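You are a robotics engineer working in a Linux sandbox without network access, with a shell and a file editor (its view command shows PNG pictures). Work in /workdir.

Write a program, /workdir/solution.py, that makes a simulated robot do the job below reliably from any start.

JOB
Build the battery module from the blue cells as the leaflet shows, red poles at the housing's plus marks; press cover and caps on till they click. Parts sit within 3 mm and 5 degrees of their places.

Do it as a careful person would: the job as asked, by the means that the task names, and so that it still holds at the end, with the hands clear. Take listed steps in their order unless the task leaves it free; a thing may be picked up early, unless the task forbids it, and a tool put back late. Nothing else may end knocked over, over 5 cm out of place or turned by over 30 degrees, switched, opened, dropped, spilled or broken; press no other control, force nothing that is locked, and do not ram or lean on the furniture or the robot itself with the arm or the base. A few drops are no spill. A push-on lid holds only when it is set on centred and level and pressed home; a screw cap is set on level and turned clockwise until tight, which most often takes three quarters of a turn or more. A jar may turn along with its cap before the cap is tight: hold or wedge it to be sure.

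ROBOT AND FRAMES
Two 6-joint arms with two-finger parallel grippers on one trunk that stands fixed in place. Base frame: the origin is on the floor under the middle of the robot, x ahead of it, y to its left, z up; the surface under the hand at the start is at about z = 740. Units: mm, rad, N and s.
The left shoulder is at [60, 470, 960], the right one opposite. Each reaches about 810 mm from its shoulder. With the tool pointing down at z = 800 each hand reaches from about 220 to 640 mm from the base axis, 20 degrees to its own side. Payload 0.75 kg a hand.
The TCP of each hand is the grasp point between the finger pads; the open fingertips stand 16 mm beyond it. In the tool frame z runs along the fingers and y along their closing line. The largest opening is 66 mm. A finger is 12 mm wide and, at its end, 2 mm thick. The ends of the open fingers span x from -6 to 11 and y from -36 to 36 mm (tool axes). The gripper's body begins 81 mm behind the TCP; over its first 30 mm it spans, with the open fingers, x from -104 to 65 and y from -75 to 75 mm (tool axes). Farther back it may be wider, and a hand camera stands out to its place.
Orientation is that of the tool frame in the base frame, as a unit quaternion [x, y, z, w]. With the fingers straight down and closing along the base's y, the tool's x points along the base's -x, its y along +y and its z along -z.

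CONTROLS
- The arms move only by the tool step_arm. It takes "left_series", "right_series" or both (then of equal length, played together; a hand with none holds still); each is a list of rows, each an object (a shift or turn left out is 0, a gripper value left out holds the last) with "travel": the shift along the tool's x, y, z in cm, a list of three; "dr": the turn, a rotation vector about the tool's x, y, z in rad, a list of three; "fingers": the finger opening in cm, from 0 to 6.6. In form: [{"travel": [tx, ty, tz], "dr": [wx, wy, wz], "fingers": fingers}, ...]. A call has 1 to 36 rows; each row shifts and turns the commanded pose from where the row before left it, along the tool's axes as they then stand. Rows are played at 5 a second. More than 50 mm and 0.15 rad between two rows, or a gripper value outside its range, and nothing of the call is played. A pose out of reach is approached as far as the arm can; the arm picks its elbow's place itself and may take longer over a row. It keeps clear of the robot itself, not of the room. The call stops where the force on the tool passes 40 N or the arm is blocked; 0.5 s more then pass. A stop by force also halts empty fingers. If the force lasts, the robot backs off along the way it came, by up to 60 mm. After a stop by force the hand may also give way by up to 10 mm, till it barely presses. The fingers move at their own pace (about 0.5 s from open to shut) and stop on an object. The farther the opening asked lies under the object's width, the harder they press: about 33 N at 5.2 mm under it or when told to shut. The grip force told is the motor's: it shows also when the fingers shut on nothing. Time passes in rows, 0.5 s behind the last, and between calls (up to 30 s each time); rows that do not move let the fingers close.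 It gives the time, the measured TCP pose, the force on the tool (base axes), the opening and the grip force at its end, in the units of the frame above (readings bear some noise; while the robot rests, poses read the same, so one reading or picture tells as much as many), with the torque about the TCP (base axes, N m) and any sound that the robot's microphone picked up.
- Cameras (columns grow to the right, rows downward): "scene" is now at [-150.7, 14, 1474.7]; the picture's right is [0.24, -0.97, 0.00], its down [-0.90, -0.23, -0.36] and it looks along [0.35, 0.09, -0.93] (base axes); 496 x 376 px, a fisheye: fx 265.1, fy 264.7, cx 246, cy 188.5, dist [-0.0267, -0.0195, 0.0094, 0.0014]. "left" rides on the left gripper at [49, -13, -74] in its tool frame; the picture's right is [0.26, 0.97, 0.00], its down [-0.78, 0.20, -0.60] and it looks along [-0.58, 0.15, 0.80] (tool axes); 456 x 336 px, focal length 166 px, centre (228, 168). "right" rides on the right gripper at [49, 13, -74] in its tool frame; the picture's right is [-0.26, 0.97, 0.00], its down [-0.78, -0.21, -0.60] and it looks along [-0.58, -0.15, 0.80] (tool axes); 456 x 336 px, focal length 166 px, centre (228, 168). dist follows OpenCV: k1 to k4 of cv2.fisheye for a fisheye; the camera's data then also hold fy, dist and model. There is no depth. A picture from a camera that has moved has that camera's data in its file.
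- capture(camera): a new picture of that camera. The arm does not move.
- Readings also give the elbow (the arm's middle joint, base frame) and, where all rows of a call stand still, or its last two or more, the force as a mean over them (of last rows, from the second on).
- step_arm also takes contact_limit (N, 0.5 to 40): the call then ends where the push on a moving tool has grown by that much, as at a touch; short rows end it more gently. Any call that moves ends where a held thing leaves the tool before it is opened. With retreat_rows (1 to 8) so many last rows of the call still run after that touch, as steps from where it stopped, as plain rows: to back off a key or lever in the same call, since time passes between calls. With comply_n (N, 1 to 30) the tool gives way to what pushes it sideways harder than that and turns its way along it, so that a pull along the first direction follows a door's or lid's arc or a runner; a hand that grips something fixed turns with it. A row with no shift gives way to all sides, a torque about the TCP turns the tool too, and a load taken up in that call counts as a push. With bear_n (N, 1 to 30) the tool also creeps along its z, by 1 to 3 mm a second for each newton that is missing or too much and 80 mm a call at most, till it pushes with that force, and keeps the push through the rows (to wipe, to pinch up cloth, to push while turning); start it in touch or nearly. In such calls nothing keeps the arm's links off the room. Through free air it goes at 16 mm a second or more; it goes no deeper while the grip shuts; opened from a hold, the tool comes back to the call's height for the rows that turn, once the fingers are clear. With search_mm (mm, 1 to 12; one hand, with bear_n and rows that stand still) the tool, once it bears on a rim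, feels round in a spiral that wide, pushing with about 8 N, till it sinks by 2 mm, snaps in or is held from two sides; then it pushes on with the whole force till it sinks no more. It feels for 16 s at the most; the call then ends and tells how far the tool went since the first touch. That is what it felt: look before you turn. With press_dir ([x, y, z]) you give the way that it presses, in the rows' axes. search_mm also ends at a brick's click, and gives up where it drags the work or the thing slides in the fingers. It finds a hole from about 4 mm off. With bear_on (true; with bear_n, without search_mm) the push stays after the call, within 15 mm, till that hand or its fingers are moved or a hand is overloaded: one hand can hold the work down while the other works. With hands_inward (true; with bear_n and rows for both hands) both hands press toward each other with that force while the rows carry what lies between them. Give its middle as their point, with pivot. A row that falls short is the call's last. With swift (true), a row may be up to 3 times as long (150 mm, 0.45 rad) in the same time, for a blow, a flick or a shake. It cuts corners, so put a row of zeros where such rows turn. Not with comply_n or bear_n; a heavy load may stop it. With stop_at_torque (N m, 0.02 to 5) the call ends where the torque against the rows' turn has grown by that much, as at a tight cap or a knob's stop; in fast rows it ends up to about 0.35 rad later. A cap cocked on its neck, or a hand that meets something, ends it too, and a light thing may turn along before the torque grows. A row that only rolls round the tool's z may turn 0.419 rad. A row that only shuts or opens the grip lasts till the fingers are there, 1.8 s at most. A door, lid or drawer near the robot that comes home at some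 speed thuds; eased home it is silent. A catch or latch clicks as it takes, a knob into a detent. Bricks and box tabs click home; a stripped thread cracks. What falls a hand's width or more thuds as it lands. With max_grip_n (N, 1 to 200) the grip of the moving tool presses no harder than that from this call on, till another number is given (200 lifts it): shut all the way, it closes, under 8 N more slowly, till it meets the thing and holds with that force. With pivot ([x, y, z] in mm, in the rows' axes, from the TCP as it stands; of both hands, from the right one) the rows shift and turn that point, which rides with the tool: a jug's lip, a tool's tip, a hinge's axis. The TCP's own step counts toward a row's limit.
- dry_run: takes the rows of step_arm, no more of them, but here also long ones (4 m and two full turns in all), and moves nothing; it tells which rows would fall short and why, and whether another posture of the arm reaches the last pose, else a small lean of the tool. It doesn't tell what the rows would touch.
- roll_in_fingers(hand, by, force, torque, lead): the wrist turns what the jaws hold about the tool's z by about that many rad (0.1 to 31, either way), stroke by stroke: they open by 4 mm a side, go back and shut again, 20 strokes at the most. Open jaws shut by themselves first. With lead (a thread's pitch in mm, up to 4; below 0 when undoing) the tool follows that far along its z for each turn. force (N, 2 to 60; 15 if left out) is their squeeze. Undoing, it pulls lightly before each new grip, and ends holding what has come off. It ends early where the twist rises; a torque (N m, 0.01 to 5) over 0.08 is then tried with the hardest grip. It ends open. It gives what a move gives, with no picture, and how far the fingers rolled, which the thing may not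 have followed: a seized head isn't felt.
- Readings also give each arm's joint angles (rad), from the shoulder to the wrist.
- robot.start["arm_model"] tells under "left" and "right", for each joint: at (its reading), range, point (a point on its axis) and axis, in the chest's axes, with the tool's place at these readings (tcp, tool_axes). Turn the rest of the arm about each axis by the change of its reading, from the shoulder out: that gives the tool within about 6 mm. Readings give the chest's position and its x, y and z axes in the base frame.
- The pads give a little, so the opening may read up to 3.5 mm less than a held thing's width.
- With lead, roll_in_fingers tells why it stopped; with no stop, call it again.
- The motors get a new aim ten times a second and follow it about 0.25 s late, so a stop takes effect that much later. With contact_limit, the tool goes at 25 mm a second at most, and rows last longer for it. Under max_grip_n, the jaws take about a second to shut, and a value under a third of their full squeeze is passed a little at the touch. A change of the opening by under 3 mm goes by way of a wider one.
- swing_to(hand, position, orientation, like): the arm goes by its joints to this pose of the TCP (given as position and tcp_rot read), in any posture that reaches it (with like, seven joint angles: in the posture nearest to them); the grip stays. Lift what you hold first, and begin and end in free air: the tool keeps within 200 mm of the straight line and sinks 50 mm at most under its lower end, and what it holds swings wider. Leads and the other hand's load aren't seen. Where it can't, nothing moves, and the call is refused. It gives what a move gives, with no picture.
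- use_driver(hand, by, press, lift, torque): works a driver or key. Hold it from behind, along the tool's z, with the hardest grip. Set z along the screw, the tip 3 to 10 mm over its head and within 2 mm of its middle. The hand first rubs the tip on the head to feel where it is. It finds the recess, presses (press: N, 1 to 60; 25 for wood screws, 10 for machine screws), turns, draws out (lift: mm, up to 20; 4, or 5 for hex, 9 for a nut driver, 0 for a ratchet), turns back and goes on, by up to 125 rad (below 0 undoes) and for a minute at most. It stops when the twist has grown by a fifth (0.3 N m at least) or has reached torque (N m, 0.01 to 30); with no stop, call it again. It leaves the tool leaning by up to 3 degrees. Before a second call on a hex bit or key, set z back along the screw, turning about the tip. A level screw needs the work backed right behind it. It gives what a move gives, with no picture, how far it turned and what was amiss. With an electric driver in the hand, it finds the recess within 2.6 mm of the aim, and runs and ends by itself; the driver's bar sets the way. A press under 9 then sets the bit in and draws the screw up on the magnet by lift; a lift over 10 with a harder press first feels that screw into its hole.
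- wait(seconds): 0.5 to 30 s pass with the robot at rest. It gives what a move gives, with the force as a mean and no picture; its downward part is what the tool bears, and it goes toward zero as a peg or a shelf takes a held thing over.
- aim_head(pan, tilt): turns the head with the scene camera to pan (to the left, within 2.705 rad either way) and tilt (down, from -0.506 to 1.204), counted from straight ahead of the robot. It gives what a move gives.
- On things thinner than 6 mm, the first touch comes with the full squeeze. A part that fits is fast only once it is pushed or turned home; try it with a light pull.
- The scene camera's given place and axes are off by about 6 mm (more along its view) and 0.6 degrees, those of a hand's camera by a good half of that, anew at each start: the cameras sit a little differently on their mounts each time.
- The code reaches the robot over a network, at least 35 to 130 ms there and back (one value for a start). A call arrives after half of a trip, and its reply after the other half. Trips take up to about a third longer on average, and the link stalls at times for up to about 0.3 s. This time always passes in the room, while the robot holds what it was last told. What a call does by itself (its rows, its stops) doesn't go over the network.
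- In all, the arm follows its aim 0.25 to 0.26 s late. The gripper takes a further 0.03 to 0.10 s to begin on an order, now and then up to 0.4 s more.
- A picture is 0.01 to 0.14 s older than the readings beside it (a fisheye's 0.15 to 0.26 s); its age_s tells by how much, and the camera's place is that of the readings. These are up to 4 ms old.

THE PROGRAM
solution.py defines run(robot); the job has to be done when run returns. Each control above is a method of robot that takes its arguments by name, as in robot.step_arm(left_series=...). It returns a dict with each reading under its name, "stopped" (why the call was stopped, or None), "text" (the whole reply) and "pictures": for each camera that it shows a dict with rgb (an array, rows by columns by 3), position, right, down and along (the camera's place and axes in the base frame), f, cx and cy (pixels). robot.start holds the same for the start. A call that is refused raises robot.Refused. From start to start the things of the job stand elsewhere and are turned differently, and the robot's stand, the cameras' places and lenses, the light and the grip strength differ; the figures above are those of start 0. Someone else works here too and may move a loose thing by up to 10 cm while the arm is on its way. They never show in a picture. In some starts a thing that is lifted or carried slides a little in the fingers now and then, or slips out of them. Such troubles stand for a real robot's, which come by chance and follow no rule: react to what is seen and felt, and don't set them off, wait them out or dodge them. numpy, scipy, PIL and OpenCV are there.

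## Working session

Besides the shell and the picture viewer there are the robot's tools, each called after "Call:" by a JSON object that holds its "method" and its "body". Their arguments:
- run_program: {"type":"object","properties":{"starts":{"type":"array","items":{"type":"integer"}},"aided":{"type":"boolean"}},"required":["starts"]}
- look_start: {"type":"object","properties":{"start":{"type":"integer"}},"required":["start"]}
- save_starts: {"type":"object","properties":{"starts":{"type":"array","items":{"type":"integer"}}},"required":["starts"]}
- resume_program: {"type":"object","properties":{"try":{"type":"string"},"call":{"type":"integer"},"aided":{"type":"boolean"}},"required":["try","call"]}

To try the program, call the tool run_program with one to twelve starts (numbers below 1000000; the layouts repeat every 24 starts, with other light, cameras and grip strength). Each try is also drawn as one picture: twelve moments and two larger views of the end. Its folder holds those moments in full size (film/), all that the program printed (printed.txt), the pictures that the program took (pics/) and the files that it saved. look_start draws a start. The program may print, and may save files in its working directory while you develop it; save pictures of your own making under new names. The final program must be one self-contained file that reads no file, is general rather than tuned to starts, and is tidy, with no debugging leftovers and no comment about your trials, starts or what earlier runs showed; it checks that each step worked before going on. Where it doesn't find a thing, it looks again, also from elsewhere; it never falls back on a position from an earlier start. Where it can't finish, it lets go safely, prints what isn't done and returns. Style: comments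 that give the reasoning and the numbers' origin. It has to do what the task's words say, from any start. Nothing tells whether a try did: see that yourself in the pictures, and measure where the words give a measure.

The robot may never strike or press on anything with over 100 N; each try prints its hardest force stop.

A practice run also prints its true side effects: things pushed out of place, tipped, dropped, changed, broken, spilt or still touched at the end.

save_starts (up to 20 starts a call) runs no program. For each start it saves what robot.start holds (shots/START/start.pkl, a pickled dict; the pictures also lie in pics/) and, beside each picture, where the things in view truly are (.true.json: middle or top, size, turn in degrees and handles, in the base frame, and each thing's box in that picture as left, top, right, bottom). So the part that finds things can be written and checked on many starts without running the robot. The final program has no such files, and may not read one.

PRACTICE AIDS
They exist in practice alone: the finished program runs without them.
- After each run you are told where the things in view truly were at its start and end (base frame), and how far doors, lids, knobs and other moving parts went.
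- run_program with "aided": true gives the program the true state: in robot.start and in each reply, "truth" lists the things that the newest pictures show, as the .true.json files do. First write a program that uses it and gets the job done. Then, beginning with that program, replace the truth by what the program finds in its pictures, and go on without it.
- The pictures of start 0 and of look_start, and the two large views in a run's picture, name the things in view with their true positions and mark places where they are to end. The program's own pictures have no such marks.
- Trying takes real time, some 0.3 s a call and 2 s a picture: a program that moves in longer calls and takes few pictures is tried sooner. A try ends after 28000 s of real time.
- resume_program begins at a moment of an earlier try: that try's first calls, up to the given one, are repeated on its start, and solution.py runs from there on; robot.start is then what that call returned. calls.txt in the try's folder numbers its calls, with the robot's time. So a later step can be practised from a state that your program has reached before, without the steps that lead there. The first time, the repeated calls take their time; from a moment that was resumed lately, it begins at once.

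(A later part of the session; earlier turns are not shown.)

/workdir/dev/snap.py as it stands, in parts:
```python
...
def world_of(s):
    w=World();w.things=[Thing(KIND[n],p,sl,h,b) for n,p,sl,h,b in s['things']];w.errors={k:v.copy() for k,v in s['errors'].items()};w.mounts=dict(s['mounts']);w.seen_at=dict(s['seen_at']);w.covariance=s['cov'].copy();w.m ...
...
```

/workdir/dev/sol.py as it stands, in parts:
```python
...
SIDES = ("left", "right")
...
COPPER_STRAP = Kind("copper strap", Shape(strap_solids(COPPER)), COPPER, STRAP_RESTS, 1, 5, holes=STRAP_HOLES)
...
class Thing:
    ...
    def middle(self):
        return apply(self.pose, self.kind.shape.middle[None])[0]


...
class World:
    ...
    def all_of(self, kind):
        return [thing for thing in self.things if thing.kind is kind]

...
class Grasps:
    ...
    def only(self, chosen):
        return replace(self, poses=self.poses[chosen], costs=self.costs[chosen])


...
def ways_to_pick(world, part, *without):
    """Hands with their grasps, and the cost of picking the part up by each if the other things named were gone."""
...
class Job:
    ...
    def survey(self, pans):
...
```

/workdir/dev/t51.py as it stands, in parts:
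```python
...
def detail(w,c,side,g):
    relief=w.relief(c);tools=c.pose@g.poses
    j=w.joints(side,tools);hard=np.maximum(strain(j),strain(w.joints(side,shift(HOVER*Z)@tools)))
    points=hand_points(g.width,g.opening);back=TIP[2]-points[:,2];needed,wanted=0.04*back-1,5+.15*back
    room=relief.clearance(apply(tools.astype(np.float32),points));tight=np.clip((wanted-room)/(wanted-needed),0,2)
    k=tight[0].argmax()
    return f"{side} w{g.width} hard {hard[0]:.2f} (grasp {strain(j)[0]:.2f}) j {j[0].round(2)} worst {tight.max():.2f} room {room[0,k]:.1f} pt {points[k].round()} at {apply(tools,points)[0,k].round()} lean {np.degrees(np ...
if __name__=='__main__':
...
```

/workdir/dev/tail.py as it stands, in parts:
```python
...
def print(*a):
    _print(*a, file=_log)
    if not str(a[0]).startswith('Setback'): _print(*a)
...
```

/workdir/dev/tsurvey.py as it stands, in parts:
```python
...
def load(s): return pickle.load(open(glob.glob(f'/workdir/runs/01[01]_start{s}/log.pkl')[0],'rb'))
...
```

View /tmp/m1.png

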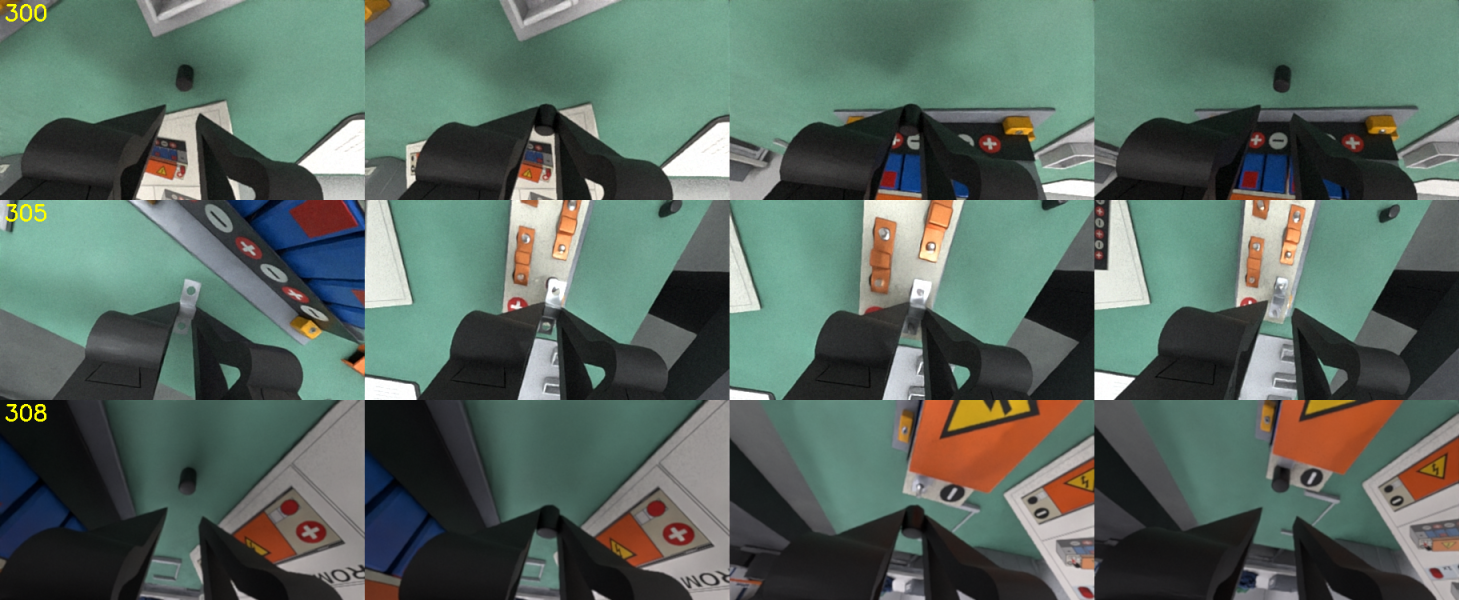

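```bash
cd /workdir && python3 - <<'EOF'
import cv2,glob,numpy as np,json,os
ims=[cv2.imread(f'runs/034_start{s}/film.png') for s in (300,305,308)]
print(ims[0].shape, cv2.imread(sorted(glob.glob('runs/034_start300/film/*'))[-1]).shape)
H,W=ims[0].shape[:2]
row1=np.hstack([cv2.resize(cv2.imread(sorted(glob.glob(f'runs/034_start{s}/film/*'))[-1]),(608,456),interpolation=cv2.INTER_CUBIC) for s in (300,305,308)])
row2=np.hstack([cv2.imread(f'runs/034_start311/pics/{n}.png') for n in ('060_left','085_left','138_right','142_right')])
cv2.imwrite('/tmp/m1.png',np.vstack([row1,row2]))
EOF
```

```text
(1000, 1280, 3) (400, 640, 3)
```

View /tmp/m1.png

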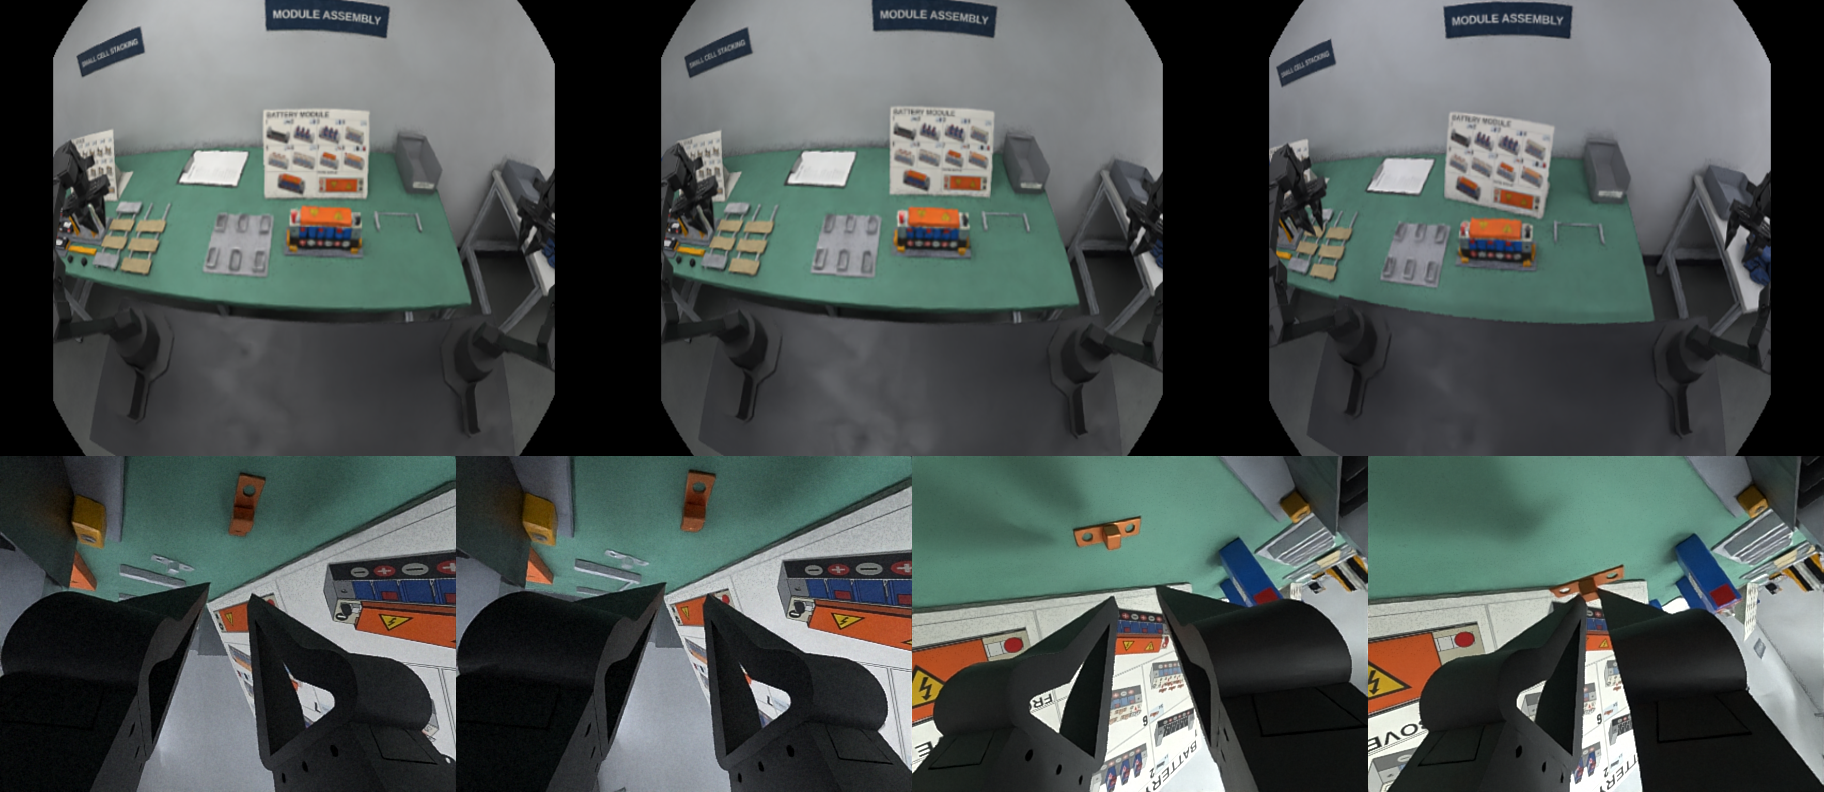

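```bash
cd /workdir && for d in runs/0{19,2?}_start*; do s=${d##*start}; if [ $((s%24)) = 23 ] && [ -f $d/trace.txt ]; then echo "== $d"; grep -E "ROOM|Setback|PUSH" $d/trace.txt | head -6 | cut -c1-150; fi; done; sed -n 48,85p runs/034_start311/calls.txt | tr '\n' ';'
```

```text
== runs/019_start167
 ROOM copper strap [593.   0. 745.] up1.00 right cost 123.5 home False stop [305. 141.] rough True w15 lean 39
Setback: the copper strap is not where it was
Setback: the black cap lies otherwise than was thought
Setback: the black cap lies otherwise than was thought
Setback: the black cap lies otherwise than was thought
Setback: the black cap is not where it was
== runs/020_start191
 ROOM copper strap [603. -13. 745.] up1.00 right cost 123.3 home False stop [345.  51.] rough True w15 lean 37
Setback: the fingers shut to 63.9 mm, not on the cell
Setback: the fingers don't get down to the cell
Setback: the fingers shut to 64.4 mm, not on the cell
Setback: something is in the way of the left hand
Setback: the cell may not be there at all
== runs/021_start215
 ROOM copper strap [602.   7. 745.] up1.00 left cost 124.5 home False stop [607. 501.] rough True w15 lean 51
Setback: the fingers don't get down to the copper strap
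 ROOM copper strap [602.   8. 745.] up1.00 right cost 129.9 home False stop [362. 154.] rough True w15 lean 37
Setback: the cell does not sit in its place
Setback: the carrier lies otherwise than was thought
== runs/024_start263
 PUSH copper strap [606.9  -0.7 744.9] 117.01 inf
 ROOM copper strap [607.  -1. 745.] up1.00 right cost 123.0 home False stop [363. 143.] rough True w15 lean 37
Setback: stopped in row 7 (left hand): the held thing left the tool; the commanded pose is now the measured one
 PUSH cell [398.2 308.9 771. ] 156.84 152.02
Setback: the cell can't be reached
 PUSH cell [397.7 309.9 769.6] 130.30 151.45
== runs/027_start287
 PUSH copper strap [599.2   8.1 744.9] 117.40 inf
 ROOM copper strap [599.   8. 745.] up1.00 right cost 124.3 home False stop [370.  55.] rough True w15 lean 44
Setback: STAGED DROP
Setback: STAGED DROP
Setback: the black cap lies otherwise than was thought
48 151.3 s step_arm;49 152.2 s step_arm;50 154.0 s step_arm;51 157.1 s step_arm;52 157.2 s capture;53 159.7 s step_arm;54 161.7 s step_arm;55 163.6 s step_arm;56 164.6 s step_arm;57 166.3 s step_arm;58 172.0 s step_arm;59 172.1 s capture;60 174.7 s step_arm;61 176.6 s step_arm;62 178.6 s step_arm;63 179.5 s step_arm;64 181.3 s step_arm;65 187.7 s step_arm;66 187.8 s capture;67 190.5 s step_arm;68 192.5 s step_arm;69 194.4 s step_arm;70 195.4 s step_arm;71 197.1 s step_arm;72 212.1 s step_arm;73 217.0 s step_arm;74 217.0 s capture;75 222.3 s step_arm;76 222.5 s capture;77 225.9 s step_arm;78 226.0 s capture;79 228.7 s step_arm;80 228.7 s capture;81 231.2 s step_arm;82 231.2 s capture;83 237.8 s step_arm;84 237.8 s capture;85 242.5 s step_arm;
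```

```bash
cd /workdir/dev && grep -n -A22 "ROOM copper" ../runs/021_start215/trace.txt | head -40 | cut -c1-230; cat > t54.py <<'EOF'
from t51 import *
for run in ('021_start215','024_start263','027_start287','020_start191'):
    w=world_of(pickle.load(open(f'/workdir/runs/{run}/survey.pkl','rb')))
    c=min(w.all_of(COPPER_STRAP),key=lambda t:np.linalg.norm(t.middle[:2]-(602,0)))
    holds,costs=ways_to_pick(w,c)
    rows=[(side,g.only([k])) for side,g in holds for k in range(len(g.poses))]
    print(run,c.middle)
    for side in SIDES:
        for i in [i for i in np.argsort(costs) if rows[i][0]==side][:2]: print('  ',round(costs[i],1),detail(w,c,*rows[i]))
EOF
sed -i 's/j {j\[0\].round(2)}/j {j[0].round(3).tolist()}/' t51.py; python3 t54.py; python3 -c "
import pickle;s=pickle.load(open(sorted(__import__('glob').glob('/workdir/shots/*/start.pkl'))[0],'rb'));print([j['range'] for j in s['arm_model']['left']['joints']] if 'joints' in s['arm_model']['left'] else s['arm_model']['left'])"
```

```text
44: ROOM copper strap [602.   7. 745.] up1.00 left cost 124.5 home False stop [607. 501.] rough True w15 lean 51
45-    call#42 t136 r n19  gap66.0 F[-2  0 -4]  
46-    call#43 t140 r n19  gap66.0 F[ 0  1 -5]  
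47-      miss [-0.4  0.1  0.3] q [-3.3 -1.2 -0.1  2.5  1.2 -6. ] way [-1. -1. -1.  1.  1.  1.] fr [0.96] at [-0.614, -0.572, 2.023, 0.099, 1.693, -0.023] aim [-0.6152, -0.5804, 2.007, 0.0986, 1.6923, -0.0126]
48-    call#44 t148 l n33  gap24.7 F[-13   9   6]  
49-      miss [-1.4 -1.8  1.3] q [ -4.8  -2.1  -2.8  21.5   1.9 -21.3] way [-0.9  1.  -1.  -1.  -1.   1. ] fr [0.97] at [-0.648, 1.112, 0.831, -0.707, 0.513, 1.211] aim [-0.6475, 1.1015, 0.817, -0.7334, 0.5069, 1.2368]
50-    look#1 copper strap held=False ok=True pres 0.86 agree 0.82 d [-0.5  0.6 -0.3] [-0.2 -0.4  0. ] true [ 52. 117.  -1.] yaw 27 tilt 0 err [ 0.3 -0.3  0.5]
51-    call#46 t150 l n7  gap24.7 F[-14   9  13]  
52-      miss [ 1.8 -3.  10.2] q [ -1.8 -10.1  -9.5  10.8   5.2 -24.2] way [ 1.  1. -1. -1. -1.  1.] fr [1.00] at [-0.641, 1.201, 0.789, -0.824, 0.478, 1.326] aim [-0.6345, 1.1988, 0.7819, -0.8398, 0.4693, 1.3548]
53-    call#47 t152 l n5  gap24.7 F[-15  10  13]  
54-      miss [ 2.4 -3.2 11.6] q [ -1.2 -11.3 -10.9   9.3   6.3 -22.4] way [ 1.  1. -1. -1. -1.  1.] fr [1.00] at [-0.639, 1.196, 0.803, -0.846, 0.473, 1.351] aim [-0.6332, 1.195, 0.7973, -0.8603, 0.4632, 1.378]
55-    call#48 t154 l n5  gap24.7 F[-15  11  14]  
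56-      miss [ 3.2 -4.4 14.6] q [ -1.6 -12.4 -17.1  13.1   9.  -25. ] way [ 1.  1. -1. -1. -1.  1.] fr [1.00] at [-0.639, 1.194, 0.806, -0.857, 0.471, 1.365] aim [-0.6327, 1.1942, 0.8066, -0.8751, 0.4587, 1.3945]
57-    call#49 t155 l n2  gap24.7 F[-15  10  13]  
58-    call#50 t156 l n6  gap24.7 F[ 17 -11  -8]  
59-      miss [ 0.1 -0.7 -2. ] q [  0.2   8.9 -12.6   6.7   7.2  -7.7] way [-0.1 -1.   1.   1.   1.  -1. ] fr [1.00] at [-0.639, 1.126, 0.826, -0.78, 0.506, 1.279] aim [-0.6396, 1.0747, 0.8357, -0.7886, 0.4977, 1.2821]
60-Setback: the fingers don't get down to the copper strap
61: ROOM copper strap [602.   8. 745.] up1.00 right cost 129.9 home False stop [362. 154.] rough True w15 lean 37
62-    call#51 t166 l n19  gap24.7 F[12 -2  0]  
63-    call#52 t170 l n19  gap24.7 F[6 1 4]  
64-      miss [ 1.8 -0.5  0.1] q [-4.4  5.8 -4.  -2.  -0.1 -1.4] way [ 1. -1.  1.  1.  1. -1.] fr [1.02] at [0.433, -0.546, 2.011, 0.058, 1.717, -0.0] aim [0.4422, -0.5621, 2.0126, 0.0617, 1.7178, -0.0033]
65-    call#53 t176 r n24  gap25.0 F[-12   2  -7]  
66-    call#54 t181 r n24  gap25.0 F[-10  -8   2]  
67-      miss [ 0.  -0.9  1. ] q [-1.  -8.4 14.6  0.9 -9.3 -2.7] way [ 1.  1. -1.  1. -1. -1.] fr [0.96] at [0.668, 1.119, 0.674, 0.159, 0.707, -0.274] aim [0.6735, 1.1143, 0.6423, 0.1603, 0.7106, -0.2757]
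68-    look#2 copper strap held=False ok=True pres 0.88 agree 0.78 d [ 0.8 -1.1  0. ] [-1.  -0.2 -0.4] true [ 52. 116.  -1.] yaw 27 tilt 0 err [1.4 0.1 0.5]
69-    call#56 t184 r n7  gap25.0 F[-14 -11   6]  
70-      miss [-0.2  0.5  2. ] q [ 0.1 -7.3  9.8  4.  -6.5 -5.8] way [ 1.   1.  -1.   0.1 -1.  -0.4] fr [0.98] at [0.67, 1.222, 0.616, 0.157, 0.677, -0.272] aim [0.6745, 1.2165, 0.5891, 0.1541, 0.6779, -0.268]
71-    call#57 t185 r n2  gap8.8 F[-7 -6  4]  
72-    call#58 t187 r n7  gap8.8 F[ 1  1 -5]  
73-      miss [-2.6 -0.4 -3.1] q [ 2.1  3.1 -1.3 -1.8 12.3  2.5] way [-0.1 -1.   0.1 -1.   1.   1. ] fr [0.98] at [0.67, 1.143, 0.627, 0.148, 0.756, -0.264] aim [0.6675, 1.097, 0.6186, 0.1498, 0.7412, -0.262]
74-    look#3 copper strap held=True ok=True pres 0.42 agree 0.78/0.69 d [ 0.1 -0.2  2.5] [ 0.5 -0.1 -0.5] true [ 55. 115.  44.] yaw 53 tilt 7 err [ 0.7 -0.  -0.4]
75-    call#60 t192 r n16  gap8.8 F[-3 -4  4]  
76-      miss [-3.5  0.8 -1.7] q [ 4.5  0.5  4.   4.1 -2.5 -7.2] way [ 1.  1.  1. -1. -1.  1.] fr [0.96] at [1.098, 0.963, 1.009, 0.035, 0.508, 0.12] aim [1.0981, 0.9503, 1.0019, 0.03, 0.5046, 0.1317]
77-    look#4 copper strap held=True ok=True pres 0.86 agree 0.82 d [ 0.1 -0.2  0.3] [0.6 0.2 0.6] true [ -97. -126.   43.] yaw 62 tilt 2 err [-0.7  0.7 -0.3]
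78-    call#62 t195 r n9  gap8.8 F[ -5 -12   4]  
79-      miss [0.6 0.3 2.3] q [  0.6  -5.1   5.2 -11.2  -6.3   8.6] way [-0.4  1.  -1.  -1.  -1.   1. ] fr [0.93] at [1.098, 1.051, 0.984, -0.017, 0.45, 0.18] aim [1.0957, 1.0432, 0.9628, -0.0069, 0.4505, 0.1756]
80-    call#63 t196 r n2  gap24.7 F[-6 -9  4]  
81-    call#64 t198 r n7  gap24.7 F[ 8 13 -5]  
82-      miss [ 0.5 -0.4 -1.5] q [-0.   4.2 -4.7 -5.   4.9  4.8] way [ 0.  -1.   0.9  1.   1.  -1. ] fr [0.93] at [1.098, 0.974, 0.983, 0.003, 0.536, 0.166] aim [1.0981, 0.9297, 0.9836, 0.0089, 0.5284, 0.1569]
83-    look#5 copper strap held=False ok=True pres 0.85 agree 0.80 d [-0.6 -0.8 -0.7] [-1.3  0.8  0.1] true [ -96. -122.   -1.] yaw 61 tilt 0 err [-0.2 -0.2  0.4]
021_start215 [601.5   6.9 745. ]
   118.2 left w15 hard 0.97 (grasp 0.97) j [-0.643, 1.214, 0.79, -0.811, 0.474, 1.325] worst 1.04 room 2.0 pt [ 17. -50. -73.] at [521.  53. 787.] lean 51 roll 0.12
   118.6 left w15 hard 0.98 (grasp 0.98) j [-0.65, 1.215, 0.764, -0.698, 0.497, 1.368] worst 1.04 room 2.0 pt [  0. -62. -73.] at [511.  42. 795.] lean 49 roll 0.23
   120.2 right w15 hard 1.03 (grasp 1.03) j [0.687, 1.22, 0.614, 0.068, 0.687, -0.34] worst 1.05 room 1.8 pt [ 17.  75. -73.] at [496.   1. 796.] lean 35 roll -0.23
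   123.6 right w15 hard 0.88 (grasp 0.88) j [0.669, 1.205, 0.656, 0.164, 0.643, -0.279] worst 1.07 room 2.0 pt [ 45.  24. -92.] at [520. -52. 807.] lean 37 roll -0.12
024_start263 [606.9  -0.7 744.9]
   118.2 left w15 hard 1.01 (grasp 1.01) j [-0.643, 1.218, 0.779, -0.788, 0.475, 1.141] worst 1.04 room 2.0 pt [ 17. -75. -73.] at [505.  27. 793.] lean 51 roll 0.00
   118.3 left w15 hard 0.99 (grasp 0.99) j [-0.642, 1.216, 0.783, -0.812, 0.479, 1.322] worst 1.04 room 2.0 pt [ 17. -50. -73.] at [526.  45. 787.] lean 51 roll 0.12
   117.0 right w15 hard 0.77 (grasp 0.77) j [0.663, 1.194, 0.684, 0.197, 0.617, -0.317] worst 1.04 room 2.0 pt [ 63.  24. -73.] at [526. -64. 781.] lean 37 roll -0.12
   117.8 right w15 hard 1.06 (grasp 1.06) j [0.581, 1.223, 0.658, 0.64, 0.669, -0.436] worst 0.98 room 4.0 pt [ 17.  62. -98.] at [522. -32. 841.] lean 41 roll 0.23
027_start287 [599.2   8.1 744.9]
   118.3 left w15 hard 1.03 (grasp 1.03) j [-0.642, 1.22, 0.774, -0.788, 0.48, 1.138] worst 1.04 room 2.0 pt [ 17. -62. -73.] at [508.  42. 793.] lean 51 roll -0.00
   118.4 left w15 hard 1.01 (grasp 1.01) j [-0.64, 1.218, 0.78, -0.813, 0.483, 1.32] worst 1.04 room 2.0 pt [ 17. -50. -73.] at [519.  54. 787.] lean 51 roll 0.12
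   117.4 right w15 hard 0.70 (grasp 0.70) j [0.584, 1.187, 0.75, 0.698, 0.577, -0.496] worst 1.04 room 2.0 pt [ 63.  24. -73.] at [519. -56. 780.] lean 44 roll 0.23
   120.8 right w15 hard 1.11 (grasp 1.11) j [0.585, 1.228, 0.641, 0.609, 0.681, -0.403] worst 0.91 room 4.0 pt [ 63.  24. -73.] at [521. -56. 785.] lean 41 roll 0.23
020_start191 [603.1 -12.9 744.9]
   118.0 left w15 hard 0.91 (grasp 0.91) j [-0.647, 1.208, 0.801, -0.809, 0.457, 1.306] worst 1.04 room 2.0 pt [ 17. -50. -73.] at [522.  33. 787.] lean 51 roll 0.12
   118.3 left w15 hard 1.03 (grasp 1.03) j [-0.655, 1.22, 0.744, -0.626, 0.504, 1.124] worst 1.04 room 2.0 pt [ 17. -50. -73.] at [523.  31. 791.] lean 48 roll 0.12
   117.5 right w15 hard 0.90 (grasp 0.90) j [0.612, 1.207, 0.677, 0.484, 0.642, -0.379] worst 1.04 room 2.0 pt [ 63.  24. -73.] at [521. -74. 782.] lean 39 roll 0.12
   117.5 right w15 hard 0.91 (grasp 0.91) j [0.662, 1.208, 0.651, 0.205, 0.656, -0.339] worst 1.04 room 2.0 pt [ 63.  24. -73.] at [522. -76. 781.] lean 37 roll -0.12
{'at': [0.71942, 0.18326, 0.00017, 1.50971, 0.00017, 1.46992, 0.71768], 'range': [[-3.05433, 3.05433], [-1.81514, 1.22173], [0.0, 0.0], [0.03491, 3.10669], [-3.05433, 3.05433], [-1.8326, 2.19911], [-3.05433, 3.05433]], 'point': [[60.0, 470.0, -48.0], [60.0, 470.0, 0.0], [60.0, 470.0, 0.0], [145.2, 395.4, 284.1], [294.5, 264.6, 259.8], [369.1, 199.2, 247.6], [367.5, 200.6, 142.9]], 'axis': [[0.0, 0.0, -1.0], [0.6589, 0.7522, 0.0], [0.0, 0.0, 0.0], [0.6589, 0.7522, 0.0], [-0.7466, 0.654, 0.1218], [0.6589, 0.7522, -0.0002], [0.0161, -0.0138, 0.9998]], 'slides': [False, False, False, False, False, False, False], 'tcp': [366.0, 202.0, 47.9], 'tool_axes': [[-0.9999, 0.0009, 0.0153], [0.0011, 0.9999, 0.0138], [-0.0153, 0.0138, -0.9998]]}
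```

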